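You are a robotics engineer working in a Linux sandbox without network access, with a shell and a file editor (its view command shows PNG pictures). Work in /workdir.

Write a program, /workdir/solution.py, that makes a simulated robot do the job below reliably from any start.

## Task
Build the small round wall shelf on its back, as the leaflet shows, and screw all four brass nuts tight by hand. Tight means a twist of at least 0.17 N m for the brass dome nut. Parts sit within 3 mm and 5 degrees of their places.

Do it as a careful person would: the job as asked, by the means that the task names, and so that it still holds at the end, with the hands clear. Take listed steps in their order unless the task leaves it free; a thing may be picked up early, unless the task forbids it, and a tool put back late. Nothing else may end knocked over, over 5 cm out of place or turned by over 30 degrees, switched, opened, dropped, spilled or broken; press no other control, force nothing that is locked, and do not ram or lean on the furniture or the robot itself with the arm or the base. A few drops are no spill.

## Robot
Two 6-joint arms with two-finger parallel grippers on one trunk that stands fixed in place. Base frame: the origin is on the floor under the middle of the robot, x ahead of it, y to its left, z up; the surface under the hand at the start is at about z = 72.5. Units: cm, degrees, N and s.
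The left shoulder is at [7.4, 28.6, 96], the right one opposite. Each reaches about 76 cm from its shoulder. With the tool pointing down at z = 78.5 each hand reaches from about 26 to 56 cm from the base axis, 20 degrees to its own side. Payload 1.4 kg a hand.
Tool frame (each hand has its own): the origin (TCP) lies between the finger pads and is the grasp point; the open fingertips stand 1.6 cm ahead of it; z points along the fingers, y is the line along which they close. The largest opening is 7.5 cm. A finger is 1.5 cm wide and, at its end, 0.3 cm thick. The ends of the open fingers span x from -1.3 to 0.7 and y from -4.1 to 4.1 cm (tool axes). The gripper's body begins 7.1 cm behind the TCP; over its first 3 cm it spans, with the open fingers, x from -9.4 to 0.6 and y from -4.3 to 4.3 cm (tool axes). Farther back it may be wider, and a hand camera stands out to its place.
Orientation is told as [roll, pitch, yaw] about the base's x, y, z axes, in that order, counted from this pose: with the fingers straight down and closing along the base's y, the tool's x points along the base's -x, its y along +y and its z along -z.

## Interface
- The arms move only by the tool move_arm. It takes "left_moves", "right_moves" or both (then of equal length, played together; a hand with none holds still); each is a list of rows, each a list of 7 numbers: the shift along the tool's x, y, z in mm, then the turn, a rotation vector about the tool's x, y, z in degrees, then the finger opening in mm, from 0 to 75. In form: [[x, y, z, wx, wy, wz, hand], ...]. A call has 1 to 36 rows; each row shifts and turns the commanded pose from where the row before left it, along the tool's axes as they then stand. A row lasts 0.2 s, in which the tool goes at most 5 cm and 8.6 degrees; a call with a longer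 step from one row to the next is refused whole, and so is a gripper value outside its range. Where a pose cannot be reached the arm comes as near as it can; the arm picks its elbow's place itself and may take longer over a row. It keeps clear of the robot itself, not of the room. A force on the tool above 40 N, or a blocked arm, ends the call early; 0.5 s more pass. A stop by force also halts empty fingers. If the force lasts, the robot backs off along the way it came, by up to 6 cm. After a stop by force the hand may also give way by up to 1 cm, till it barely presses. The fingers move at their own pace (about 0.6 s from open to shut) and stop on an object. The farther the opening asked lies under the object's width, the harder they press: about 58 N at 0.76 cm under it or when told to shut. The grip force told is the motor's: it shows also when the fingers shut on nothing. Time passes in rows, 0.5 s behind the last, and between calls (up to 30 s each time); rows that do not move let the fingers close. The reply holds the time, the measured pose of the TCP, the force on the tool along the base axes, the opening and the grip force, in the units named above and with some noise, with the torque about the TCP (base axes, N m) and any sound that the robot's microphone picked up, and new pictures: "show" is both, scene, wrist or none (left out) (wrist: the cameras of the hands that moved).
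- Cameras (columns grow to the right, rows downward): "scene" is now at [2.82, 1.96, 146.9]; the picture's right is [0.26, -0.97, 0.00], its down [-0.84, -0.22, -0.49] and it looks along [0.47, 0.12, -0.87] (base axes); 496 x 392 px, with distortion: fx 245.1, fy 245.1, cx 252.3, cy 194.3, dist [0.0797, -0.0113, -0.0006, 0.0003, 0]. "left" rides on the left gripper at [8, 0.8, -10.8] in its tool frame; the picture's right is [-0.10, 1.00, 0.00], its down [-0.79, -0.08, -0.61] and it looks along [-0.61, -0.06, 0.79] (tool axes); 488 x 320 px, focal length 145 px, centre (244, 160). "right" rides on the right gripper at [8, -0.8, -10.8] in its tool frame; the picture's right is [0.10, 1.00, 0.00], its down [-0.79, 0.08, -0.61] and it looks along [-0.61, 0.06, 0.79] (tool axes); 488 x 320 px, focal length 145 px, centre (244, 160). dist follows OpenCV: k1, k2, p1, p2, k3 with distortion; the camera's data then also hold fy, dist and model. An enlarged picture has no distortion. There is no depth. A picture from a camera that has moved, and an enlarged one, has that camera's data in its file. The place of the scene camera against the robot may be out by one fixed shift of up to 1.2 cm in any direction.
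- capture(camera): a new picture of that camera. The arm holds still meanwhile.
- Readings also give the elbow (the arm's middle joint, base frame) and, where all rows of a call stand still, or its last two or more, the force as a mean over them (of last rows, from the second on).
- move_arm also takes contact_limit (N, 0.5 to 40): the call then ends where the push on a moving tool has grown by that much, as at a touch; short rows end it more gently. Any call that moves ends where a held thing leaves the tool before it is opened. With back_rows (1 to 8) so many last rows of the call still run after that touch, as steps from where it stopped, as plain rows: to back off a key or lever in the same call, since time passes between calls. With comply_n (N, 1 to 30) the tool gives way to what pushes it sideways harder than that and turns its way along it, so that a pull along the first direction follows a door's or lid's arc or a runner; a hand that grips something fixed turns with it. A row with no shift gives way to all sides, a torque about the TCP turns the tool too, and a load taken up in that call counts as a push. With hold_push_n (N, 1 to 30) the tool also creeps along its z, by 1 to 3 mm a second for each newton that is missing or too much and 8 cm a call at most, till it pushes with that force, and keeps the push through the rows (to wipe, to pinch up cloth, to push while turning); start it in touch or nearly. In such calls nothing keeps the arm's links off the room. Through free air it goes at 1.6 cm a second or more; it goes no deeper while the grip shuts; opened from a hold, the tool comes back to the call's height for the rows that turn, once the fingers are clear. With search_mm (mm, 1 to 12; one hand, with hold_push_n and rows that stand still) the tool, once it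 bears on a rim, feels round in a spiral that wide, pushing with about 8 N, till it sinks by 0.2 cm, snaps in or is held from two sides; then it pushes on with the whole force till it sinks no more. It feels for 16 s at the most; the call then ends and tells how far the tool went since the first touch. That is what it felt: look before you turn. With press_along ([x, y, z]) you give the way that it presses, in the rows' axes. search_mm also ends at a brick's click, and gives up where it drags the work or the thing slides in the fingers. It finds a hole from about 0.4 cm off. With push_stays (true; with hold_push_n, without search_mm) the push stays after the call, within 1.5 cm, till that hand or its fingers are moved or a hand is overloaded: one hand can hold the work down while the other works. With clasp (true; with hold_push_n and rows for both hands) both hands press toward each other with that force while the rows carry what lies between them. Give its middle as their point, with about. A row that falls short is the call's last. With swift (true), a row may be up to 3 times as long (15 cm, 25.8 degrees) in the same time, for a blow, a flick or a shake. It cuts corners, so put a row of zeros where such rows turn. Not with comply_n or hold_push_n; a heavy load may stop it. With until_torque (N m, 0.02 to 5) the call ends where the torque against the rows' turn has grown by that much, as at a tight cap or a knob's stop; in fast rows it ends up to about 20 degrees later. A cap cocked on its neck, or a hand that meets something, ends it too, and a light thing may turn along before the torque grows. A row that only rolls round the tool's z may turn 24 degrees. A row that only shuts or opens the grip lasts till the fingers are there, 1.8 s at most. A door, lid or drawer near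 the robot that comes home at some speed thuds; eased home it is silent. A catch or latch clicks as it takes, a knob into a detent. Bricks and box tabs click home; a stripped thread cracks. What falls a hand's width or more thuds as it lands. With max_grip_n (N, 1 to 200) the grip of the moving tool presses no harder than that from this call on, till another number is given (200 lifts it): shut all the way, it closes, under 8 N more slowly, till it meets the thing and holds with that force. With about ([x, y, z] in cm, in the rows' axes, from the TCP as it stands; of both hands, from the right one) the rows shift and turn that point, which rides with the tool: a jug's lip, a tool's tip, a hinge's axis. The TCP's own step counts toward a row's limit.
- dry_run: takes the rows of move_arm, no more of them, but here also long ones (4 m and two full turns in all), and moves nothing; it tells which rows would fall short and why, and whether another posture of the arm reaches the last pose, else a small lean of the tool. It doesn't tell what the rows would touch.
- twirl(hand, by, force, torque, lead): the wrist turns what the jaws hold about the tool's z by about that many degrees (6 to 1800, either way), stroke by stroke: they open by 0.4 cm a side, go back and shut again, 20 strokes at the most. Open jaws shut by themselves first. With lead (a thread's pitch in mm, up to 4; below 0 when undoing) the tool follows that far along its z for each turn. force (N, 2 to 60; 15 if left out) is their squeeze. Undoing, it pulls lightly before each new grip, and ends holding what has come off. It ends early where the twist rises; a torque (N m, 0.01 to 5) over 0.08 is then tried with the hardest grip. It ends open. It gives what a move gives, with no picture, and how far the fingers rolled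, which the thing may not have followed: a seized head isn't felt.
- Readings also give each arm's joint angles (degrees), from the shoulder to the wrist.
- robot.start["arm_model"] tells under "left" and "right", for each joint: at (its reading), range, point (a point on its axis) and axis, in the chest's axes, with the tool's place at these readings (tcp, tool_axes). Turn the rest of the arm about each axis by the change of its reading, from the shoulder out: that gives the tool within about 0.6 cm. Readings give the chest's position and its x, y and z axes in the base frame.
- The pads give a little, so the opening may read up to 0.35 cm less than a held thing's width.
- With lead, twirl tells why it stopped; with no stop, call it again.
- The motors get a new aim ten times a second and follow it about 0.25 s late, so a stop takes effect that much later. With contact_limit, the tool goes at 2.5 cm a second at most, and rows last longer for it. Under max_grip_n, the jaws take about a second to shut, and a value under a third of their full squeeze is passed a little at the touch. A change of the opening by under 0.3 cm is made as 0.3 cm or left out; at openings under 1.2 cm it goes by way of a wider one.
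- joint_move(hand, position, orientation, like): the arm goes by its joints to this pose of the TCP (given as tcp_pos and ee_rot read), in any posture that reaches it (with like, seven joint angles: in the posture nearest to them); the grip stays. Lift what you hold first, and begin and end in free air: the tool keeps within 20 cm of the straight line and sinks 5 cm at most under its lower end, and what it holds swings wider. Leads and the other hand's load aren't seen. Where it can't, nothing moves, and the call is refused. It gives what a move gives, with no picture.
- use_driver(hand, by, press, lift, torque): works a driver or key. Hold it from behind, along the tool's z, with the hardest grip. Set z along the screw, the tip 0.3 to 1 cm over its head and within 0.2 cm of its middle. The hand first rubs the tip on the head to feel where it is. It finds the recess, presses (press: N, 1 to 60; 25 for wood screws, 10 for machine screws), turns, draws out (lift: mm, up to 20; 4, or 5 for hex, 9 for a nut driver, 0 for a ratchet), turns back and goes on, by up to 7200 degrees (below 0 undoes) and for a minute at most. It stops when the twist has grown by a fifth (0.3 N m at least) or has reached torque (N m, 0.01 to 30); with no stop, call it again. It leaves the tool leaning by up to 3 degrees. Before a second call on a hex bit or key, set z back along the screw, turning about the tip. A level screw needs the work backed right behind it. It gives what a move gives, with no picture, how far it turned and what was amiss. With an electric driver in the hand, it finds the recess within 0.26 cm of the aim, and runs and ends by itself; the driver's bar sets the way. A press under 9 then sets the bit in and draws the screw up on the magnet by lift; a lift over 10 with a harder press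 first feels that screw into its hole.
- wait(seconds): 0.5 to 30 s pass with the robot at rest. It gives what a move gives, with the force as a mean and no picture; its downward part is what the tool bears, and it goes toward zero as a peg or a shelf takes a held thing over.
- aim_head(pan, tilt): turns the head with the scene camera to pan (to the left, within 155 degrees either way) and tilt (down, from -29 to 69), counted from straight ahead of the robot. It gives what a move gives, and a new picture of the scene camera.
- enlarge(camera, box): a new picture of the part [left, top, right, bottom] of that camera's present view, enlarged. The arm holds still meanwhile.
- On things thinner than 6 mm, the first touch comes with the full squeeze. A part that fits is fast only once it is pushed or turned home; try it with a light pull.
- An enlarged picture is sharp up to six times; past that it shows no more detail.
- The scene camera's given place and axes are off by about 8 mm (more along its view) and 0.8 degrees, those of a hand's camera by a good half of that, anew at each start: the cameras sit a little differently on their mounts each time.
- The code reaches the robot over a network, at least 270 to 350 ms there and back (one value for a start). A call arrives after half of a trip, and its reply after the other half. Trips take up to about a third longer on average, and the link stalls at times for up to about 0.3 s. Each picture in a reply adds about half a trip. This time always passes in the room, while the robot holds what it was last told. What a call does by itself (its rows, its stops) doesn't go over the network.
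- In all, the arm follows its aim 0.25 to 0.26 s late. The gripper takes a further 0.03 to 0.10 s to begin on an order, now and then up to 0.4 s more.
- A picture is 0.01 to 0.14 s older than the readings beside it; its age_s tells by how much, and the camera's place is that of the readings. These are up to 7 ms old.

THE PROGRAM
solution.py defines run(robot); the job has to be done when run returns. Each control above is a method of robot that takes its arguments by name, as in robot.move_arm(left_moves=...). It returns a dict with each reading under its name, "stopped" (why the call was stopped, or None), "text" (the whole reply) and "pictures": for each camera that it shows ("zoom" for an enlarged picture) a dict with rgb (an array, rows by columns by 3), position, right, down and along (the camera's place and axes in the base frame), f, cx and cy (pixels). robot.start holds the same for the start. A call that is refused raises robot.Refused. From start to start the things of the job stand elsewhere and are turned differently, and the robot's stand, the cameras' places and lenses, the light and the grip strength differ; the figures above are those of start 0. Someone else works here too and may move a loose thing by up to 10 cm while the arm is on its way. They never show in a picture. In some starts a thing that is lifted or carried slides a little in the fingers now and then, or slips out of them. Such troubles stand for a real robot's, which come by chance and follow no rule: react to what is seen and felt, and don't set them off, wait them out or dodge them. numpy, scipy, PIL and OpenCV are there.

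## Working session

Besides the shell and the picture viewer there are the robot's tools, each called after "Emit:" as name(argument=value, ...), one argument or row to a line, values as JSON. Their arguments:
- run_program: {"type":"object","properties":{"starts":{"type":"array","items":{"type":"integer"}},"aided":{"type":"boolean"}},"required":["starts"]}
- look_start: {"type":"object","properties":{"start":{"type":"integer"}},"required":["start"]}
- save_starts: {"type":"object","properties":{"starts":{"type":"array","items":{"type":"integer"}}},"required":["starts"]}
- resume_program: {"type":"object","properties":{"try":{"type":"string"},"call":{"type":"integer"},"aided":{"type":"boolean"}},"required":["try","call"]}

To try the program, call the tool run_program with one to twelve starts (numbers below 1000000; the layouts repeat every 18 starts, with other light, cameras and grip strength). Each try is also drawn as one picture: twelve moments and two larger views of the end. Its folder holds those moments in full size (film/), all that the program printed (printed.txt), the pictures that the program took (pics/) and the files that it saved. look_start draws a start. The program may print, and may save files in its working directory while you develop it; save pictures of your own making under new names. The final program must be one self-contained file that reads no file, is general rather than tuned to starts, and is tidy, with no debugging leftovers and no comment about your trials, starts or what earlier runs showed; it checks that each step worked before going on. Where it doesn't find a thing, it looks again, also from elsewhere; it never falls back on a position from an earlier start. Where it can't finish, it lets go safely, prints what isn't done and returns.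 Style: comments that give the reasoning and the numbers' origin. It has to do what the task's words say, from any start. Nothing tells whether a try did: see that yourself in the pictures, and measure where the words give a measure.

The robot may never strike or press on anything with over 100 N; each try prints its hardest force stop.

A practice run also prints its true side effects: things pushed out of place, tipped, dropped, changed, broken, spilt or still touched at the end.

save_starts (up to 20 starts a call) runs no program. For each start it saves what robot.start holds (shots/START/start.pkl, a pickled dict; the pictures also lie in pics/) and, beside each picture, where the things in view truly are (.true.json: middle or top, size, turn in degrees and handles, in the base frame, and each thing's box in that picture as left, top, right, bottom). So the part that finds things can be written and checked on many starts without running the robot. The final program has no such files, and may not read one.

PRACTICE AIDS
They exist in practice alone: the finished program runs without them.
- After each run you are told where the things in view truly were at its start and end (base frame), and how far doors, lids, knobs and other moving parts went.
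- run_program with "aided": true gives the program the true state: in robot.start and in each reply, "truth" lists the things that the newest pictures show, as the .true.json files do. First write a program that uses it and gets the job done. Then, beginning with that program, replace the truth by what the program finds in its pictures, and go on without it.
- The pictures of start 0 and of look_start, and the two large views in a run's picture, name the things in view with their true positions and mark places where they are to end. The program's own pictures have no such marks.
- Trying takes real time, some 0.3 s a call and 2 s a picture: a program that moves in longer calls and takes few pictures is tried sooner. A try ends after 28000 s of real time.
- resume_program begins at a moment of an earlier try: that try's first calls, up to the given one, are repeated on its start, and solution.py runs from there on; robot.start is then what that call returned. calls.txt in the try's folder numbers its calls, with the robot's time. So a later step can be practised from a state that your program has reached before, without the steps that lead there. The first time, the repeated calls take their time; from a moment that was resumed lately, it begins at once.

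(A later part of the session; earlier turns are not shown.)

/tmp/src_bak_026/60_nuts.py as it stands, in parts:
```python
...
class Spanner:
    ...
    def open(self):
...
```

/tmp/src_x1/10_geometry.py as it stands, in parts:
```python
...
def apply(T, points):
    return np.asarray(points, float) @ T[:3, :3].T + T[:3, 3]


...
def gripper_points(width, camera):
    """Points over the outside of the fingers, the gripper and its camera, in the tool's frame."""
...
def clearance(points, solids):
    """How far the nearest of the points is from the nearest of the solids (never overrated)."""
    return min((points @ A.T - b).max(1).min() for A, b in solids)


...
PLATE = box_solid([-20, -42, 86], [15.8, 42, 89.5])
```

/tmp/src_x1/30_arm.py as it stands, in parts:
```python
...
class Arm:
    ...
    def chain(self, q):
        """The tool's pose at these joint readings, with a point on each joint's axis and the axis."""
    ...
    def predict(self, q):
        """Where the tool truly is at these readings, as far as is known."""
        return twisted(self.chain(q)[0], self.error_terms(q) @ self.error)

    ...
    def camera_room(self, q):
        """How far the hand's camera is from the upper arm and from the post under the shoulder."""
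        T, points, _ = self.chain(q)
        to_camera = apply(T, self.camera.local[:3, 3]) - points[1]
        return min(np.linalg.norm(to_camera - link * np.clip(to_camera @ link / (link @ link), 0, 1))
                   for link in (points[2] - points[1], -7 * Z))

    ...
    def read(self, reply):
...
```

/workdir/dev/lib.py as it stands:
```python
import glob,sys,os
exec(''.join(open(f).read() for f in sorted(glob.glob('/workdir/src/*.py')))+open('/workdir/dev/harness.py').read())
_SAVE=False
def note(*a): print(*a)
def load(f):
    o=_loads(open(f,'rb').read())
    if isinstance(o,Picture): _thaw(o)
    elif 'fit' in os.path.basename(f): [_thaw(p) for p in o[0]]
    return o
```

```bash
cd /workdir; cat dev/harness.py 2>/dev/null; cat dev/s1.py; cat dev/mock.py
```

```text
# ======== DEV HARNESS
import pickle as _pk, time as _time, io as _io, os as _os, traceback as _tb, base64 as _b64, zlib as _zl
np.set_printoptions(precision=2, suppress=True, linewidth=200)
class _P(_pk.Pickler):
    def persistent_id(s, o):
        if isinstance(o, _Robot): return 'robot'
        if isinstance(o, type) and globals().get(o.__name__) is o and o.__module__ == Frame.__module__: return 'class:' + o.__name__
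    def reducer_override(s, o):
        if type(o).__module__ == Frame.__module__ and not isinstance(o, type) and hasattr(o, '__dict__') and not callable(o):
            d = dict(o.__dict__)
            if isinstance(o, Picture): d['image'] = cv2.imencode('.png', o.image.astype(np.uint8))[1]
            return object.__new__, (type(o),), d
        return NotImplemented
class _U(_pk.Unpickler):
    robot = None
    def persistent_load(s, k): return s.robot if k == 'robot' else globals()[k[6:]]
def _dumps(o):
    b = _io.BytesIO(); _P(b, 4).dump(o); return b.getvalue()
def _loads(b, robot=None):
    u = _U(_io.BytesIO(b)); u.robot = robot; return u.load()
def _thaw(p):
    if p.image.ndim < 3: p.image = cv2.imdecode(p.image, 1).astype(np.float32)
    return p
def _overlay(pictures, bodies, others, before=None):
    ims = []
    for p in pictures:
        im = cv2.resize(p.image.astype(np.uint8)[..., ::-1], None, fx=2, fy=2, interpolation=cv2.INTER_CUBIC)
        for o in outlines([p], bodies, others):
            _, px, n = o.place(); off, st = p.nearest_edges(px, n, 2)
            for u, d, s in zip(px, off, st):
                cv2.circle(im, (int(round((u[0] * 2 + .5) * 4)), int(round((u[1] * 2 + .5) * 4))), 4, (0, 255, 0) if abs(d) < 1 and s > 3.5 else (0, 0, 255), -1, cv2.LINE_AA, 2)
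        ims.append(np.pad(im, ((0, 784 - im.shape[0]), (0, 0), (0, 0))))
    return np.hstack(ims)
class _Robot:
    def __init__(s, r, calls=0):
        s.r = r; s.start = r.start; s.Refused = r.Refused; s.calls = calls; s.t = r.start.get('t', 0); s.truth = r.start.get('truth'); s.log = open('calls.log', 'a'); s.last = r.start
    def __getattr__(s, k):
        f = getattr(s.r, k)
        def g(**a):
            s.calls += 1; r = f(**a); s.t = r.get('t', s.t)
            if 't' in r: s.last = r
            if r.get('truth'): s.truth = r['truth']
            s.log.write('#%d %s %s\n%s\n' % (s.calls, k, {x: (len(v) if 'moves' in x else v) for x, v in a.items()}, r['text'])); s.log.flush()
            return r
        return g
_T0 = _time.time(); _R = None; _nfit = [0]; _fit = fit; _SAVE = True
def note(*a):
    with open('notes.txt', 'a') as f: print('[%d %.0fs %.0f]' % (_R.calls, _R.t, _time.time() - _T0) if _R else '', *a, file=f)
def fit(pictures, bodies, free, others=(), coarse=True):
    if not _SAVE: return _fit(pictures, bodies, free, others, coarse)
    _nfit[0] += 1; name = 'fit%04d_%03d' % (_R.calls if _R else 0, _nfit[0])
    open(name + '.pkl', 'wb').write(_dumps((pictures, bodies, free, list(others), coarse)))
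    before = [f.local for f in free]; t = _time.process_time()
    r = _fit(pictures, bodies, free, others, coarse)
    note(name, '%.1fs' % (_time.process_time() - t), ' '.join('%.2f/%d' % r[b] for b in bodies if r[b][1]), '|', *[twist_between(b, f.local) / [1, 1, 1, DEG, DEG, DEG] for b, f in zip(before, free)][:3])
    cv2.imwrite(name + '.jpg', _overlay(pictures, bodies, others), [1, 85])
    return r
_photo = Cell.photo
def _photo2(self, *a, **k):
    p = _photo(self, *a, **k); open('pic%04d.pkl' % _R.calls, 'wb').write(_dumps(p)); return p
Cell.photo = _photo2
def dlog(a, path, way, cmd, free):
    if _R: _pk.dump((a.side, path[0], path[-1], way, cmd, a.q, a.load_torque(a.q), a.load, free, path[max(0, len(path) - 5)]), open('follow.pkl', 'ab'))
def checkpoint(job, name):
    open('ck%04d.pkl' % _R.calls, 'wb').write(_dumps((job, _R.calls))); note('CHECKPOINT', name)
def truth(word):
    t = _R.truth or []
    return [(x['centre'], x['yaw'], x['tilt']) for x in (t['things'] if isinstance(t, dict) else t) if word in x['name']]
def nut_truth(sp):
    p = sp.nut_at(0)[:3, 3]; t = sorted(truth('nut'), key=lambda x: np.linalg.norm(np.array(x[0]) - p)) if _R else []
    return 'TRUE yaw %s z %s tilt %s hoop %s' % (t[0][1], t[0][0][2], t[0][2], [x[1] for x in truth('hoop')]) if t else ''
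_CK = None
def run(robot):
    global _R
    _R = _Robot(robot); job = None
    if _CK:
        def dist(c): return sum(abs(a.q - np.array(robot.start[a.side + '_joint angles'])[a.JOINTS]).sum() for a in c[0].arms)
        job, _R.calls = min((_loads(open(f, 'rb').read(), _R) for f in _CK), key=dist); note('RESUMED %.2f' % dist((job, 0)))
        if 'upgrade' in globals(): upgrade(job)
    try: dev_run(_R, job)
    except Exception: print(_tb.format_exc()); note(_tb.format_exc())
def upgrade(j):
    for a in j.arms: a.stopped = ''
    if not hasattr(j, 'nuts'): j.nuts = {r: s.nut for r, s in getattr(j, 'spanners', {}).items()}
    if not hasattr(j, 'seats'):
        j.seats = {p: pose([x, 0, PLANK_SEAT]) for p, x in zip(j.planks, BAR_X)}; j.seats[j.front] = pose(FRONT_SEAT * Z); j.tried = set()
        for a in j.arms: a.adrift = False
        for t in j.things:
            if t.parent is j.hoop and t.local[2, 3] > 0.5: t.local = shifted(t.local, 0.07 * Z)
def dev_run(robot, j):
    if j is None:
        j = Job(robot); j.prepare(); j.done = 0; checkpoint(j, 'survey')
    left = j.build()
    j.clear_hands(); j.photo(None, outline_points(j.hoop, j.front)); print('LEFT', left)
"""mock.py RUNDIR : the whole job with ideal joints and no pictures"""
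exec(open('/workdir/dev/lib.py').read())
import json,time,faulthandler; faulthandler.dump_traceback_later(int(os.environ.get("TO",400)),exit=True)
d='/workdir/runs/'+sys.argv[1]; lay=int(d.split('start')[1])%18
j,_=load(sorted(glob.glob(d+'/ck*.pkl'))[0])
exec(open('/workdir/dev/s1.py').read()); upgrade(j)
V=sys.argv[2].split(',') if len(sys.argv)>2 else ['direct','relay','TROUBLE','stances','PRESS ','grip ']
def note(*a):
    if any((str(a[0])+' ').startswith(v) for v in V): print('  ',*a)
def checkpoint(j,n): print(n,'%.0fs'%(time.time()-T0))
T0=time.time()
class R:
    class Refused(Exception): pass
j.robot=R()
parts={}
for f in glob.glob('/workdir/shots/%d/pics/*.true.json'%lay):
    for x in json.load(open(f))['things']:
        k='nut' if 'nut' in x['name'] else 'spacer' if 'spacer' in x['name'] else None
        if k:
            Rm=turn(Z*(180 if 20<x['tilt']<60 else x['yaw'])*DEG)@turn(Y*x['tilt']*DEG); p=SmallPart(k,pose(np.array(x['centre'])-(0.85 if k=='nut' else .5)*Rm[:,2],Rm),spread(.1,1)); parts[tuple(x['centre'])]=p
j.loose=list(parts.values())
for k in ('nut','spacer'):
    n=0
    while sum(p.kind==k for p in j.loose)<4: j.loose.append(SmallPart(k,pose(apply(j.board.T,[-6+4*n,-42-3*(k=='nut'),0])),spread(.1,1))); n+=1
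S={'w':1.0,'min':99}
def play(a,commands,**o):
    for c in commands:
        if a.camera_room(c)<7 and not o.get('free')==False: S['min']=min(S['min'],a.camera_room(c))
    a.command=commands[-1]; a.q=commands[-1]-a.load_torque(a.q)/STIFFNESS-a.bias
    a.width=a.opening if a.opening>0 else (a.held_width if a.held is not None else S['w']); a.moment=np.zeros(3); a.update_tool()
    sp=S.get('sp'); a.stopped=''
    if sp and a.opening==0 and sp.height<NUT_SEAT+.02 and 'until_torque' in o: a.adrift=True; a.stopped='torque'; return False
    return True
Arm.play=play
def jump(a,q): a.q=a.command=q; a.adrift=False; a.bias=np.zeros(6); a.update_tool()
Arm.jump=jump
_g=Arm.grip
def grip(a,part,width,*r): S['w']=width; return _g(a,part,width,*r)
Arm.grip=grip

_s=Spanner.take_hold
def shut(s,y): S['sp']=s; S['w']=2.3; _s(s,y)
Spanner.take_hold=shut
Cell.photo=lambda *a,**k:None
Cell.look=lambda *a,**k:True
Cell.note_loose=lambda *a,**k:None
Cell.find_again=lambda s:None
Cell.identify=lambda s,p,g:(setattr(g,'cov',spread(.1,1)),g)[1]
N={'n':0}
def gauge(s,arm):
    if arm.held is None:
        N['n']+=1
        s.front.parent=None; s.front.local=s.hoop.T@twisted(s.seats[s.front],np.array([0,0,.5,.02,.01,0])*max(0,1-N['n']/6))
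Fitter.gauge_front=gauge
def shows(s,kind,rod,h):
    p=SmallPart(kind,pose(rod_foot(rod)+h[0]*Z),spread(.1,1)); p.parent=s.hoop; return p
Fitter.shows_at=shows
j.done=0
print('LEFT',j.build(),'least camera room',S['min']); j.clear_hands()
```

```bash
cd /workdir; grep -l "robot's body" runs/*/calls.log | head -30; cat > /tmp/pl.py <<'E'
exec(open('/workdir/dev/lib.py').read())
import re
for d in sorted(glob.glob('/workdir/runs/0*')):
    f=d+'/calls.log'
    if not os.path.exists(f): continue
    t=open(f).read()
    if "robot's body" not in t: continue
    cks=sorted(glob.glob(d+'/ck*.pkl')) or sorted(glob.glob('/workdir/runs/027_start39/ck*.pkl'))
    try: j,_=load(cks[0])
    except Exception as e:
        j,_=load(sorted(glob.glob('/workdir/runs/027_start39/ck*.pkl'))[0])
    n=0
    for c in t.split('\n#'):
        m=re.search(r"(left|right) hand out of reach.*robot's body.*",c)
        if m:
            a=j.left if m[1]=='left' else j.right
            q=np.array(eval(re.search(m[1]+r'_joint angles: (\[.*?\])',c)[1]))[a.JOINTS]
            T=a.chain(q)[0]; cam=apply(T,a.camera.local[:3,3])
            pts=apply(T,gripper_points(4,a.camera.local))
            print(d[-11:],c[:5],q,'cam',cam,'room %.1f'%a.camera_room(q),'plate cam %.1f pts %.1f'%(clearance(cam[None],[PLATE]),clearance(pts,[PLATE])),'pred-read',a.predict(q)[:3,3]-T[:3,3],m[0][-75:])
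            n+=1
            if n>8: break
E
python3 /tmp/pl.py
```

```text
runs/019_start11/calls.log
runs/019_start3/calls.log
runs/026_start33/calls.log
runs/028_start39/calls.log
019_start11 115 m [ -7.8 -17.6 134.2  63.   89.3  -6.4] cam [ 11.5  -33.09 102.11] room 6.0 plate cam 12.6 pts 3.8 pred-read [-0.12  1.34  0.27] w 20: the arm would meet the robot's body; short by 1.5 cm and 1.0 degrees)
/019_start3 351 m [ -5.8  -1.7 141.3  41.4  89.3  -2.2] cam [ 14.9  -32.31  94.19] room 7.2 plate cam 4.7 pts 3.7 pred-read [-1.69 -0.28  0.26] w 10: the arm would meet the robot's body; short by 1.0 cm and 1.0 degrees)
026_start33 284 m [ 28.  -16.2 143.8  40.5  92.8  18.3] cam [ 11.74 -23.84  95.81] room 6.5 plate cam 6.3 pts 3.9 pred-read [ 1.22 -0.94  0.03] w 22: the arm would meet the robot's body; short by 0.3 cm and 4.0 degrees)
026_start33 372 m [ -4.9 -12.1 139.1  47.5  94.6  -4.9] cam [ 13.8  -33.33  98.02] room 6.9 plate cam 8.5 pts 6.3 pred-read [ 1.34 -0.99  0.05] w 13: the arm would meet the robot's body; short by 0.1 cm and 3.0 degrees)
026_start33 381 m [ -6.  -14.5 139.7  46.6  94.6  -7.1] cam [ 13.66 -33.97  98.02] room 7.1 plate cam 8.5 pts 6.3 pred-read [ 1.34 -0.99  0.06] w 13: the arm would meet the robot's body; short by 0.2 cm and 8.0 degrees)
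026_start33 390 m [ -4.6 -13.1 139.4  48.4  94.4  -6.8] cam [ 13.48 -33.67  98.27] room 6.8 plate cam 8.8 pts 5.9 pred-read [ 1.35 -0.99  0.05] w 13: the arm would meet the robot's body; short by 0.1 cm and 7.0 degrees)
026_start33 399 m [ -4.2 -12.1 138.8  47.3  95.7  -1.8] cam [ 13.95 -32.65  98.01] room 6.7 plate cam 8.5 pts 6.3 pred-read [ 1.32 -0.98  0.06] w 14: the arm would meet the robot's body; short by 0.1 cm and 8.0 degrees)
028_start39 1356  [-12.8   6.3 149.2   6.5  89.4  -2.7] cam [ 19.67 -34.78  85.59] room 13.0 plate cam 3.9 pts 0.9 pred-read [0.11 0.06 0.18] w 15: the arm would meet the robot's body; short by 1.1 cm and 0.0 degrees)
028_start39 1358  [-13.5   5.9 149.2   6.9  88.9  -4. ] cam [ 19.57 -35.14  85.71] room 13.0 plate cam 3.8 pts 0.8 pred-read [0.1  0.06 0.18] w 13: the arm would meet the robot's body; short by 1.2 cm and 0.0 degrees)
028_start39 1360  [-13.5   5.9 149.2   7.3  88.9  -3.7] cam [ 19.46 -35.05  85.75] room 12.8 plate cam 3.7 pts 0.7 pred-read [0.11 0.06 0.18] w 13: the arm would meet the robot's body; short by 1.2 cm and 0.0 degrees)
```

```bash
cd /workdir; cat dev/x1.py; grep -E "pre |DIP|SLIDE|SNAG|TRY|X1|EXP" runs/029_start38/notes.txt | cut -c1-170 | head -120
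```

```text
def upgrade(j):
    for a in j.arms: a.stopped = ''
    if not hasattr(j, 'nuts'): j.nuts = {r: s.nut for r, s in getattr(j, 'spanners', {}).items()}
def peek(sp, tag):
    a = sp.arm; sp.cell.photo(a, [sp.nut_at(0)[:3, 3]], 6)
    note('X', tag, 'hand %.1f' % sp.yaw(), 'Mz %.2f' % a.moment[2], 'F', _R.last[a.side + '_wrist_force'], 'w', a.width, 'lag', (a.command - a.q), nut_truth(sp))
def steps(sp, by, n, top):
    a = sp.arm; y0 = sp.yaw(); hold = inverse(sp.nut_at(y0)) @ a.tool.T
    for q in sp.arc(hold, y0 + by * n, abs(by) + .01):
        a.play([a.resting(q)] * 3); peek(sp, 'step')
        if abs(a.moment[2]) > top: break
def exp_nuts(j):
    rods = sorted(RODS, key=lambda rod: rod[1])
    for rod in (rods[2], rods[0]):
        sp = j.return_to(rod); note('X ROD', rod)
        for k in range(2):
            sp.take_hold(sp.middle + 25 + 10 * k); peek(sp, 'held'); steps(sp, -4, 9, 0.5); sp.rise(); peek(sp, 'up')
        note('X tighten', sp.tighten()); peek(sp, 'up')
        if rod == rods[2]:
            sp.take_hold(sp.middle - 25); peek(sp, 'held back'); steps(sp, 5, 14, 0.9); sp.rise(); peek(sp, 'up')
            sp.take_hold(sp.middle + 40); peek(sp, 'held'); steps(sp, -4, 20, 0.5); sp.rise(); peek(sp, 'up')
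            note('X tighten', sp.tighten()); peek(sp, 'up')
    j.fit_nut(rods[3]); note('X FOURTH done')
    for rod in rods[::-1]:
        sp = j.return_to(rod); note('X ROD', rod); peek(sp, 'before'); note('X tighten', sp.tighten()); peek(sp, 'up')
def exp_spacer(j):
    rod = (1, 1); arm, stances = j.stances_at_rod("spacer", rod, SPACER_SEAT)
    lean = j.fetch_for(arm, "spacer", stances); seat = j.round_seat(arm, rod, SPACER_SEAT, stances[lean][1], lean)
    j.bring_over(arm, seat); j.start_on_rods(arm, seat, 'spacer')
    for k in range(28):
        v = k % 4
        j.back_off(arm, seat, 0.82)
        if not j.on_rods(arm.held, seat): j.start_on_rods(arm, seat, 'spacer')
        d0 = j.depths(arm.held)[0]
        if v == 0: j.lower(arm, seat, 1.6, 1.1, (0,), straight=True)
        elif v == 1: j.dip(arm, seat, 'plank', 0.82, 0)
        elif v == 2: j.dip(arm, seat, 'spacer', 0.82, 0)
        else: j.lower(arm, seat, 1.6, 1.1, (0,), straight=False, gently=True)
        note('X variant', v, 'from %.2f to %.2f' % (d0, j.depths(arm.held)[0]), j.hoop.T[:2, 3])
def dev_run(robot, j):
    exp_nuts(j) if j.done > 6 else exp_spacer(j)
[496 793s 1155] pre [ 0.04  0.03 -0.19  0.28  0.43 -0.86] bias [-0.25 -0.39 -0.16 -0.08  0.14  0.13]
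[499 797s 1160] DIP to 0.8 push 0 [0.61] rel [-0.2   0.02  0.16  0.39  0.76] lack [-0.02  0.23  0.05 -0.11 -0.05 -0.01]
[499 797s 1160] SNAG 0.82
[507 804s 1178] SLIDE to 1.6 push 0 [0.81] rel [ 0.01 -0.04  0.14 -0.09  0.15] lack [-0.12  0.58  1.05 -1.58 -0.18 -0.16]
[507 804s 1178] SNAG 0.82
[520 819s 1206] pre [ 0.04  0.02  0.15 -0.1   0.32 -0.  ] bias [-0.25 -0.39 -0.38 -0.3   0.31  0.02]
[523 823s 1213] DIP to 1.6 push 0 [1.39] rel [-0.13  0.01  0.35  0.23  0.02] lack [-0.11  0.28  0.02  0.07 -0.01 -0.05]
[523 823s 1213] SNAG 0.82
[537 838s 1248] pre [ 0.06  0.02 -0.   -0.17 -0.08 -0.42] bias [-0.25 -0.39 -0.4  -1.15  0.7  -0.16]
[541 851s 1274] DIP to 1.6 push 0 [0.81] rel [ 0.01 -0.03  0.22 -0.02  0.2 ] lack [ 0.08  0.9   0.28 -0.09 -0.01  0.34]
[545 863s 1301] DIP to 1.6 push 2 [0.82] rel [ 0.01 -0.04  0.38 -0.04 -0.11] lack [-0.02  0.99  0.07 -0.01  0.02  0.38]
[545 863s 1301] SNAG 0.82
[558 879s 1325] pre [ 0.05 -0.01 -0.13  0.14 -0.05  0.05] bias [-0.25 -0.39 -0.5  -0.08  0.19 -0.36]
[561 883s 1331] DIP to 0.8 push 0 [0.02] rel [-0.04  0.01 -0.22  0.03 -0.05] lack [ 0.1   0.96  0.11 -0.08  0.1  -0.  ]
[564 886s 1338] DIP to 0.8 push 2 [0.11] rel [-0.06 -0.01 -0.16  0.13 -0.1 ] lack [-0.06  0.95 -0.04 -0.01 -0.01 -0.02]
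[564 886s 1338] SNAG 0
[571 894s 1348] pre [ 0.    0.03 -0.16  0.18 -0.04  0.11] bias [-0.27 -0.05 -0.45 -0.09  0.25 -0.3 ]
[574 898s 1353] DIP to 0.8 push 0 [0.62] rel [-0.16  0.05  0.11  0.78 -0.05] lack [ 0.06  0.17  0.09 -0.1  -0.02 -0.01]
[578 910s 1375] DIP to 1.6 push 0 [1.34] rel [-0.06 -0.01  0.47  1.12 -0.61] lack [-0.16  0.32  0.01  0.52 -0.01  0.45]
[578 910s 1375] SNAG 0.82
[586 918s 1391] SLIDE to 1.6 push 0 [0.84] rel [ 0.01 -0.05  0.16  0.11  0.02] lack [-0.18  0.28  1.44 -1.93 -0.13 -0.07]
[586 918s 1391] SNAG 0.82
[595 929s 1409] pre [ 0.04  0.03  0.1  -0.24 -0.51  0.14] bias [-0.27 -0.05 -0.45 -0.53  0.13 -0.19]
[598 933s 1417] DIP to 1.6 push 0 [0.84] rel [ 0.   -0.06  0.34  0.41 -0.21] lack [-0.13  0.99  0.08  0.06 -0.1  -0.01]
[601 940s 1432] DIP to 1.6 push 2 [0.84] rel [ 0.01 -0.06  0.36  0.44  0.21] lack [-0.04  1.02  0.01  0.02 -0.16 -0.41]
[601 940s 1432] SNAG 0.82
[614 954s 1462] pre [ 0.04  0.02  0.03 -0.14  0.09 -0.62] bias [-0.27 -0.05 -0.53 -0.98  0.32 -0.23]
[618 966s 1487] DIP to 1.6 push 0 [0.83] rel [ 0.01 -0.04  0.3  -0.2   0.27] lack [-0.01  0.83  0.3  -0.12 -0.08  0.38]
[622 979s 1515] DIP to 1.6 push 2 [0.83] rel [ 0.01 -0.04  0.61 -0.24  0.07] lack [-0.16  1.    0.1  -0.09 -0.2   0.21]
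[622 979s 1515] SNAG 0.82
[630 995s 1555] DIP to 1.6 push 0 [0.85] rel [ 0.04 -0.05  0.94 -0.17 -0.31] lack [-0.17  0.85  0.18  0.06 -0.17  0.4 ]
[630 995s 1555] SNAG 0.82
[638 1003s 1576] SLIDE to 1.6 push 0 [0.85] rel [ 0.03 -0.05  0.45 -0.36  0.02] lack [-0.22  0.54  0.95 -1.27 -0.57 -0.03]
[638 1003s 1576] SNAG 0.82
[647 1014s 1603] pre [ 0.05  0.03 -0.01  0.49 -0.11 -0.2 ] bias [-0.15 -0.05 -0.27 -1.72  0.75 -0.49]
[650 1018s 1614] DIP to 1.6 push 0 [0.84] rel [ 0.03 -0.04 -0.51 -0.02  0.22] lack [-0.03  0.95  0.09  0.08 -0.1  -0.02]
[653 1024s 1631] DIP to 1.6 push 2 [0.86] rel [ 0.05 -0.   -0.2   0.05  0.28] lack [ 0.1   0.92  0.22 -0.22 -0.4  -0.  ]
[653 1024s 1631] SNAG 0.82
[659 1028s 1646] pre [ 0.01  0.02  0.19 -0.15 -0.35  0.05] bias [-0.15 -0.05 -0.27 -1.72  0.75 -0.49]
[663 1043s 1673] DIP to 1.6 push 0 [0.85] rel [ 0.03 -0.03  0.78 -0.02 -0.65] lack [-0.18  0.9   0.17  0.06 -0.49  0.64]
[667 1056s 1700] DIP to 1.6 push 2 [0.85] rel [ 0.03 -0.03  1.44 -0.2  -1.22] lack [-0.24  0.99  0.05 -0.07 -0.49  0.56]
[667 1056s 1700] SNAG 0.82
[675 1072s 1738] DIP to 1.6 push 0 [0.86] rel [ 0.04 -0.03  1.39 -0.05 -1.35] lack [-0.12  0.84  0.16  0.1  -0.23  0.67]
[675 1072s 1738] SNAG 0.82
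[683 1080s 1759] SLIDE to 1.6 push 0 [0.85] rel [ 0.04 -0.02  0.73 -0.65 -0.54] lack [-0.35  0.68  0.67 -1.01 -0.75  0.54]
[683 1080s 1759] SNAG 0.82
[692 1091s 1784] pre [ 0.04 -0.04  0.08 -0.26 -0.26 -0.12] bias [-0.29 -0.05 -0.46 -1.56  0.91 -0.32]
[695 1095s 1794] DIP to 1.6 push 0 [0.84] rel [-0.    0.03  0.19  0.14  0.13] lack [ 0.05  0.98  0.03  0.12 -0.06  0.03]
[698 1102s 1809] DIP to 1.6 push 2 [0.85] rel [ 0.01 -0.    0.39  0.03  0.27] lack [-0.15  1.01  0.02  0.06 -0.32 -0.17]
[698 1102s 1809] SNAG 0.82
[704 1106s 1824] pre [ 0.01  0.01  0.07 -0.4  -0.25 -0.12] bias [-0.29 -0.05 -0.46 -1.56  0.91 -0.32]
[708 1121s 1851] DIP to 1.6 push 0 [0.85] rel [ 0.04 -0.03  0.94 -0.19 -0.19] lack [-0.19  0.88  0.16  0.11 -0.51  0.49]
[712 1133s 1878] DIP to 1.6 push 2 [0.86] rel [ 0.05 -0.02  1.67 -0.41 -0.58] lack [-0.17  0.96  0.12 -0.08 -0.63  0.4 ]
[712 1133s 1878] SNAG 0.82
[720 1151s 1919] DIP to 1.6 push 0 [0.85] rel [ 0.04 -0.02  1.29 -0.19 -0.84] lack [-0.14  0.86  0.12  0.08 -0.28  0.66]
[720 1151s 1919] SNAG 0.82
[728 1159s 1941] SLIDE to 1.6 push 0 [0.86] rel [ 0.05 -0.02  0.37 -0.45 -0.29] lack [-0.16  0.6   0.76 -1.02 -0.43  0.37]
[728 1159s 1941] SNAG 0.82
[735 1167s 1961] pre [ 0.02  0.01 -0.01 -0.67 -0.33  0.06] bias [-0.29 -0.05 -0.46 -1.69  0.79 -0.2 ]
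[738 1171s 1970] DIP to 1.6 push 0 [0.85] rel [ 0.04 -0.04  0.65  0.21 -0.08] lack [-0.09  0.92  0.07  0.05 -0.01  0.01]
[741 1178s 1986] DIP to 1.6 push 2 [0.85] rel [ 0.04 -0.03  0.71  0.24  0.14] lack [-0.    1.02 -0.01  0.   -0.13 -0.2 ]
[741 1178s 1986] SNAG 0.82
[775 1220s 2034] pre [ 0.01  0.03 -0.15  0.08  0.35 -0.66] bias [-0.23 -0.08 -0.54 -0.33 -0.04  0.15]
[778 1224s 2041] DIP to 0.8 push 0 [0.] rel [-0.04 -0.03 -0.   -0.37  0.58] lack [-0.06  0.97  0.09 -0.12 -0.02 -0.03]
[781 1228s 2048] DIP to 0.8 push 2 [0.95] rel [-0.23  0.04  0.48  0.78  0.54] lack [-0.03 -0.18  0.02  0.    0.01  0.04]
[791 1239s 2073] pre [ 0.09  0.01  0.01 -0.82 -1.01  0.24] bias [-0.23 -0.08 -0.52 -1.85  0.46 -0.22]
[795 1252s 2101] DIP to 1.6 push 0 [0.77] rel [-0.04 -0.04  1.2   0.6  -0.59] lack [-0.13  0.99  0.19 -0.02 -0.37  0.42]
[799 1264s 2129] DIP to 1.6 push 2 [0.78] rel [-0.04 -0.05  1.64  0.42 -0.97] lack [-0.18  1.1   0.01  0.02 -0.38  0.4 ]
[799 1264s 2129] SNAG 0.82
[807 1281s 2171] DIP to 1.6 push 0 [0.87] rel [ 0.07 -0.05  0.93 -0.18 -0.48] lack [-0.21  0.82  0.09  0.26 -0.29  0.33]
[807 1281s 2171] SNAG 0.82
[815 1289s 2199] SLIDE to 1.6 push 0 [0.89] rel [ 0.08 -0.03  0.35 -0.37 -0.22] lack [-0.16  0.52  0.91 -1.14 -0.4   0.24]
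[815 1289s 2199] SNAG 0.82
[821 1294s 2219] pre [ 0.02  0.   -0.04 -0.44 -0.07  0.06] bias [-0.23 -0.08 -0.52 -1.85  0.46 -0.22]
[824 1300s 2231] DIP to 1.6 push 0 [0.88] rel [ 0.07 -0.04  0.45 -0.13 -0.05] lack [-0.13  0.89  0.01  0.23 -0.1  -0.02]
[827 1307s 2251] DIP to 1.6 push 2 [0.89] rel [ 0.08 -0.03  0.7  -0.    0.12] lack [-0.14  0.81  0.27 -0.22 -0.24 -0.16]
[827 1307s 2251] SNAG 0.82
[834 1314s 2274] pre [-0.    0.02  0.04 -0.94 -0.47 -0.1 ] bias [-0.23 -0.08 -0.56 -1.73  0.46 -0.05]
[838 1327s 2311] DIP to 1.6 push 0 [0.89] rel [ 0.07 -0.02  1.5   0.12 -0.2 ] lack [-0.11  0.79  0.22  0.13 -0.52  0.43]
[842 1339s 2349] DIP to 1.6 push 2 [0.87] rel [ 0.07 -0.02  2.15 -0.04 -0.3 ] lack [-0.29  0.91  0.1  -0.12 -0.62  0.15]
[842 1339s 2349] SNAG 0.82
[850 1357s 2396] DIP to 1.6 push 0 [0.88] rel [ 0.08 -0.03  1.37 -0.27 -0.17] lack [-0.13  0.78  0.13  0.38 -0.29  0.32]
[850 1357s 2396] SNAG 0.82
[858 1365s 2422] SLIDE to 1.6 push 0 [0.86] rel [ 0.06 -0.01  0.3  -0.73  0.1 ] lack [-0.15  0.88  0.37 -0.67 -0.59 -0.  ]
[858 1365s 2422] SNAG 0.82
[870 1379s 2465] pre [ 0.01  0.    0.02 -0.44  0.07  0.13] bias [-0.23 -0.08 -0.68 -1.49  0.75 -0.23]
[873 1383s 2477] DIP to 1.6 push 0 [0.86] rel [ 0.05 -0.01  0.37 -0.19 -0.11] lack [ 0.13  0.92  0.07  0.08 -0.01  0.02]
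[876 1390s 2496] DIP to 1.6 push 2 [0.87] rel [ 0.06 -0.01  0.76 -0.1  -0.17] lack [-0.06  0.76  0.41 -0.4  -0.38  0.07]
[876 1390s 2496] SNAG 0.82
[884 1399s 2525] pre [ 0.01 -0.   -0.01 -0.35  0.42 -1.01] bias [-0.23 -0.08 -0.48 -1.93  0.51 -0.17]
[888 1411s 2561] DIP to 1.6 push 0 [0.87] rel [ 0.07 -0.03  0.55 -0.66  0.45] lack [-0.11  0.87  0.12  0.11 -0.04  0.53]
[892 1424s 2600] DIP to 1.6 push 2 [0.85] rel [ 0.05 -0.01  0.87 -0.68  0.21] lack [-0.04  0.95  0.14 -0.16 -0.21  0.27]
[892 1424s 2600] SNAG 0.82
[900 1441s 2653] DIP to 1.6 push 0 [0.88] rel [ 0.08 -0.01  1.2  -0.15 -0.61] lack [-0.06  0.77  0.24 -0.07 -0.19  0.41]
```

```bash
cd /workdir; cat dev/sp.py; python3 dev/sp.py 027 | cut -c1-220 | head -70
```

```text
import sys,re,glob
for d in sorted(glob.glob('/workdir/runs/%s_start*'%sys.argv[1])):
    w=ih=lean=side=None; ev=[]
    for l in open(d+'/notes.txt'):
        p=l.split()
        if len(p)<4: continue
        k=p[3]
        if k=='direct': side,lean=p[4][0],p[8]
        if k=='width': w=p[4]
        if k=='in': ih=l.split('hand')[1].split('height')[0].strip(); ev=[]
        if k in('DIP','SLIDE'):
            m=re.search(r'push (\d+) \[\s*(\S+)\s*\] rel \[(.*?)\]',l)
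            if m and 0.3<float(m[2])<2.2: r=m[3].split(); ev.append('%s%s:%s(%s,%s)'%(k[0],m[1],m[2],r[0],r[1]))
        if k=='LEFT': left=l.split('[')[2].split()[:2]
        if k=='CHECKPOINT' and 'spacer' in l:
            print(d[-2:],p[5][0]+p[6][0],side,lean,'w',w,ih,'n',len(ev),' '.join(ev[:4]),'..' if len(ev)>4 else '',' '.join(ev[4:][-2:]),'L',*left)
36 fr r 25 w 1.47 [ 0.15 -0.01  1.42] n 2 D0:0.68(-0.08,-0.08) S0:1.34(0.,-0.01)   L -0. 0.
36 nr r 20 w 1.41 [ 0.15 -0.02  1.38] n 3 D0:0.46(-0.13,-0.12) S0:1.1(0.,0.) S0:1.96(-0.06,-0.06)   L -0.03 -0.02
36 fl l 30 w 1.47 [ 0.3 -0.   1.4] n 2 D0:0.54(-0.17,-0.01) S0:1.47(-0.16,0.04)   L -0.06 0.02
36 nl l 20 w 1.38 [ 0.18 -0.01  1.41] n 3 D0:0.67(-0.16,0.02) S0:0.99(0.01,-0.03) S0:1.77(-0.08,0.03)   L -0.02 0.04
37 fr r 30 w 1.45 [0.07 0.   1.55] n 6 D0:0.55(-0.05,-0.03) S0:0.72(-0.01,0.02) S2:0.72(-0.01,0.03) S4:0.73(0.,0.02) .. D0:1.05(-0.07,-0.01) S0:1.96(-0.03,-0.02) L -0.01 0.01
37 nr r 20 w 1.48 [0.1  0.   1.51] n 6 D2:0.69(-0.09,-0.06) S0:0.88(0.06,0.03) S2:0.87(0.05,0.06) S4:0.87(0.05,0.05) .. D0:1.27(-0.11,-0.02) S0:2.19(-0.02,-0.02) L 0.05 -0.02
37 fl l 30 w 1.39 [0.24 0.   1.45] n 3 D0:0.36(-0.08,0.03) S0:1.07(-0.12,0.08) S0:1.6(-0.04,0.08)   L 0.01 0.04
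37 nl l 20 w 1.48 [ 0.3  -0.    1.44] n 2 D0:0.49(-0.12,-0.03) S0:1.38(-0.04,-0.09)   L -0.03 -0.05
38 fr r 45 w 1.47 [0.29 0.   1.44] n 5 D0:0.74(-0.08,-0.05) S0:0.76(0.01,-0.03) S2:0.74(-0.,0.05) S4:0.78(0.11,0.1) .. D0:1.51(-0.08,-0.03) L -0.02 0.04
38 nr r 20 w 1.47 [ 0.32 -0.    1.41] n 2 D0:0.55(-0.11,-0.05) S0:1.6(-0.05,0.03)   L 0. 0.04
38 fl l 45 w 1.44 [ 0.19 -0.    1.55] n 19 D0:0.53(-0.04,0.04) S0:0.83(0.09,0.02) S0:0.82(0.08,0.03) S2:0.88(0.35,-0.01) .. S0:0.84(0.18,-0.03) S2:0.98(0.15,0.) L 0.01 0.01
38 nl l 20 w 1.36 [ 0.22 -0.    1.37] n 7 D0:0.46(-0.06,0.) S0:0.91(0.,-0.08) S0:0.91(0.01,-0.09) S2:0.88(-0.01,-0.11) .. D0:1.23(-0.09,0.01) S0:1.92(0.01,-0.05) L -0.01 -0.06
39 fr r 20 w 1.45 [ 0.06 -0.    1.41] n 4 D0:0.33(-0.07,-0.05) S0:0.79(-0.,0.1) S0:0.8(0.02,0.1) S2:0.79(0.1,0.01)   L -0.04 0.06
39 nr r 15 w 1.39 [ 0.29 -0.    1.37] n 3 D0:0.6(-0.07,-0.05) S0:1.39(0.02,0.02) S0:2.18(0.02,-0.)   L 0.04 -0.04
39 fl l 20 w 1.42 [ 0.26 -0.    1.41] n 5 D0:0.77(-0.16,0.05) S0:0.79(0.03,-0.01) S2:0.79(0.03,-0.) S4:0.78(0.02,-0.01) .. D0:1.57(-0.14,0.06) L 0.01 0.
39 nl r 40 w 1.39 [ 0.32 -0.01  1.5 ] n 2 D0:0.62(-0.03,-0.08) S0:1.57(0.,0.08)   L -0.03 0.01
40 fr r 20 w 1.43 [ 0.23 -0.    1.5 ] n 2 D0:0.79(-0.06,-0.08) S0:2.03(0.04,-0.09)   L 0.03 -0.03
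40 nr r 15 w 1.45 [ 0.02 -0.01  1.38] n 2 D0:0.71(-0.15,-0.21) S0:1.68(0.,-0.02)   L 0.01 -0.01
40 fl l 25 w 1.39 [ 0.33 -0.01  1.44] n 2 D0:0.72(-0.14,0.02) S0:1.6(-0.05,-0.02)   L -0.02 -0.03
40 nl l 20 w 1.47 [0.16 0.   1.49] n 3 D0:0.71(-0.26,0.06) S0:1.12(-0.1,-0.01) S0:2.1(-0.1,-0.01)   L -0.03 -0.04
41 fr r 20 w 1.43 [ 0.13 -0.01  1.43] n 4 D2:0.73(-0.05,-0.05) S0:1.25(0.05,-0.01) S0:1.7(0.06,0.06) S0:2.13(0.13,0.07)   L 0.04 -0.02
41 nr r 15 w 1.37 [0.27 0.   1.37] n 3 D0:0.69(-0.,-0.14) S0:0.81(0.07,-0.05) S2:2.12(0.01,-0.06)   L 0.06 -0.08
41 fl l 20 w 1.39 [0.12 0.   1.43] n 3 D0:0.56(-0.06,0.07) S0:1.25(-0.15,0.07) S0:1.97(-0.14,0.1)   L -0.02 0.02
41 nl l 20 w 1.47 [0.28 0.   1.37] n 2 D0:0.71(-0.15,0.02) S0:1.66(-0.02,-0.03)   L -0.03 -0.04
42 fr r 45 w 1.44 [ 0.37 -0.01  1.49] n 8 D0:0.58(-0.04,0.04) S0:0.78(0.08,-0.02) S2:0.8(0.21,0.09) S4:0.86(0.42,0.2) .. S0:1.58(0.08,-0.01) S0:2.17(0.09,0.03) L 0.02 -0.01
42 nr r 20 w 1.44 [0.1  0.   1.43] n 3 D0:0.35(-0.1,-0.04) S0:0.78(-0.11,0.03) S0:1.53(-0.09,0.02)   L -0.08 0.05
42 fl l 25 w 1.44 [ 0.18 -0.01  1.54] n 6 D0:0.78(-0.05,0.05) S0:0.76(0.08,0.02) S2:0.73(0.04,0.04) S4:0.71(0.02,0.) .. D0:0.77(-0.08,0.08) S0:1.83(-0.04,0.11) L 0.01 -0.
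42 nl l 20 w 1.44 [ 0.04 -0.01  1.46] n 2 D0:0.82(-0.06,0.11) S0:1.93(-0.06,0.05)   L 0. 0.05
45 fr r 25 w 1.46 [0.21 0.   1.49] n 2 D0:0.81(-0.12,-0.13) S0:2.18(-0.04,-0.03)   L 0.02 0.
45 nr r 20 w 1.46 [0.29 0.   1.45] n 3 D0:0.48(-0.09,-0.06) S0:1.31(0.07,-0.04) S0:2.05(0.01,0.05)   L -0.01 0.03
45 fl l 25 w 1.39 [0.2 0.  1.4] n 3 D0:0.56(-0.14,-0.03) S0:1.27(0.02,-0.07) S0:1.89(0.,-0.06)   L -0.05 -0.02
45 nl l 20 w 1.48 [0.18 0.   1.4 ] n 3 D0:0.54(-0.11,0.06) S0:0.91(0.06,0.03) S0:1.8(-0.04,0.03)   L 0.01 0.04
47 fr r 20 w 1.42 [0.29 0.   1.42] n 6 D0:0.63(-0.05,-0.01) S0:0.73(-0.07,-0.) S2:0.69(0.02,0.06) S4:0.7(0.03,0.06) .. D0:1.36(-0.04,-0.04) S0:2.19(-0.,0.02) L -0.04 0.05
47 nr r 20 w 1.39 [0.2  0.   1.46] n 2 D0:0.71(-0.16,-0.19) S0:1.56(-0.04,-0.01)   L 0. -0.01
47 fl r 25 w 1.48 [0.19 0.01 1.45] n 2 D0:0.77(-0.05,-0.02) S0:1.6(0.02,0.05)   L -0.02 0.02
47 nl r 15 w 1.42 [ 0.3  -0.    1.38] n 5 D0:0.66(-0.07,-0.12) S0:0.8(-0.01,-0.01) S2:0.8(-0.01,-0.01) S4:0.81(-0.01,0.02) .. D0:1.5(-0.09,-0.1) L -0.01 -0.02
50 fr r 20 w 1.46 [0.17 0.   1.47] n 2 D0:0.62(-0.12,-0.04) S0:1.72(-0.05,-0.05)   L -0.02 -0.03
50 nr r 20 w 1.46 [ 0.18 -0.    1.43] n 2 D0:0.67(-0.11,-0.07) S0:1.51(0.05,-0.06)   L 0.04 -0.06
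50 fl l 25 w 1.46 [ 0.13 -0.01  1.52] n 6 D0:0.63(-0.12,0.06) S0:0.81(0.03,0.01) S2:0.8(0.03,-0.01) S4:0.8(0.02,-0.01) .. D0:1.(-0.08,0.02) D2:1.74(-0.04,-0.03) L -0. 0.
50 nl r 25 w 1.46 [ 0.19 -0.    1.49] n 2 D0:0.64(-0.04,-0.04) S0:1.74(0.04,-0.04)   L 0.05 -0.02
51 fr r 20 w 1.48 [0.14 0.   1.4 ] n 2 D0:0.66(-0.07,-0.06) S0:1.63(-0.03,-0.05)   L 0.05 -0.02
51 nr r 20 w 1.46 [0.19 0.   1.43] n 5 D0:0.71(-0.09,-0.19) S0:0.76(0.07,0.01) S2:0.76(0.06,0.01) S4:0.78(0.1,-0.) .. D0:1.57(-0.06,-0.18) L 0.05 -0.02
51 fl l 25 w 1.43 [0.35 0.01 1.41] n 2 D0:0.64(-0.08,0.05) S0:1.53(0.01,-0.02)   L 0.01 -0.01
51 nl r 15 w 1.4 [0.13 0.01 1.45] n 3 D0:0.47(0.02,-0.05) S0:1.25(0.05,-0.06) S0:1.83(0.09,0.03)   L 0.06 -0.01
52 fr r 20 w 1.44 [ 0.11 -0.    1.46] n 3 D0:0.53(-0.04,-0.08) S0:0.8(0.01,-0.05) S0:1.63(0.,-0.04)   L 0.03 -0.01
52 nr r 20 w 1.4 [0.34 0.   1.47] n 2 D0:0.73(-0.06,-0.07) S0:1.61(-0.04,0.03)   L 0.02 0.
52 fl l 35 w 1.45 [ 0.37 -0.01  1.42] n 2 D0:0.69(-0.18,0.04) S0:1.59(-0.07,0.02)   L 0. 0.02
52 nl l 20 w 1.48 [ 0.26 -0.    1.4 ] n 2 D0:0.64(-0.22,0.09) S0:1.36(-0.01,0.05)   L 0. 0.02
```

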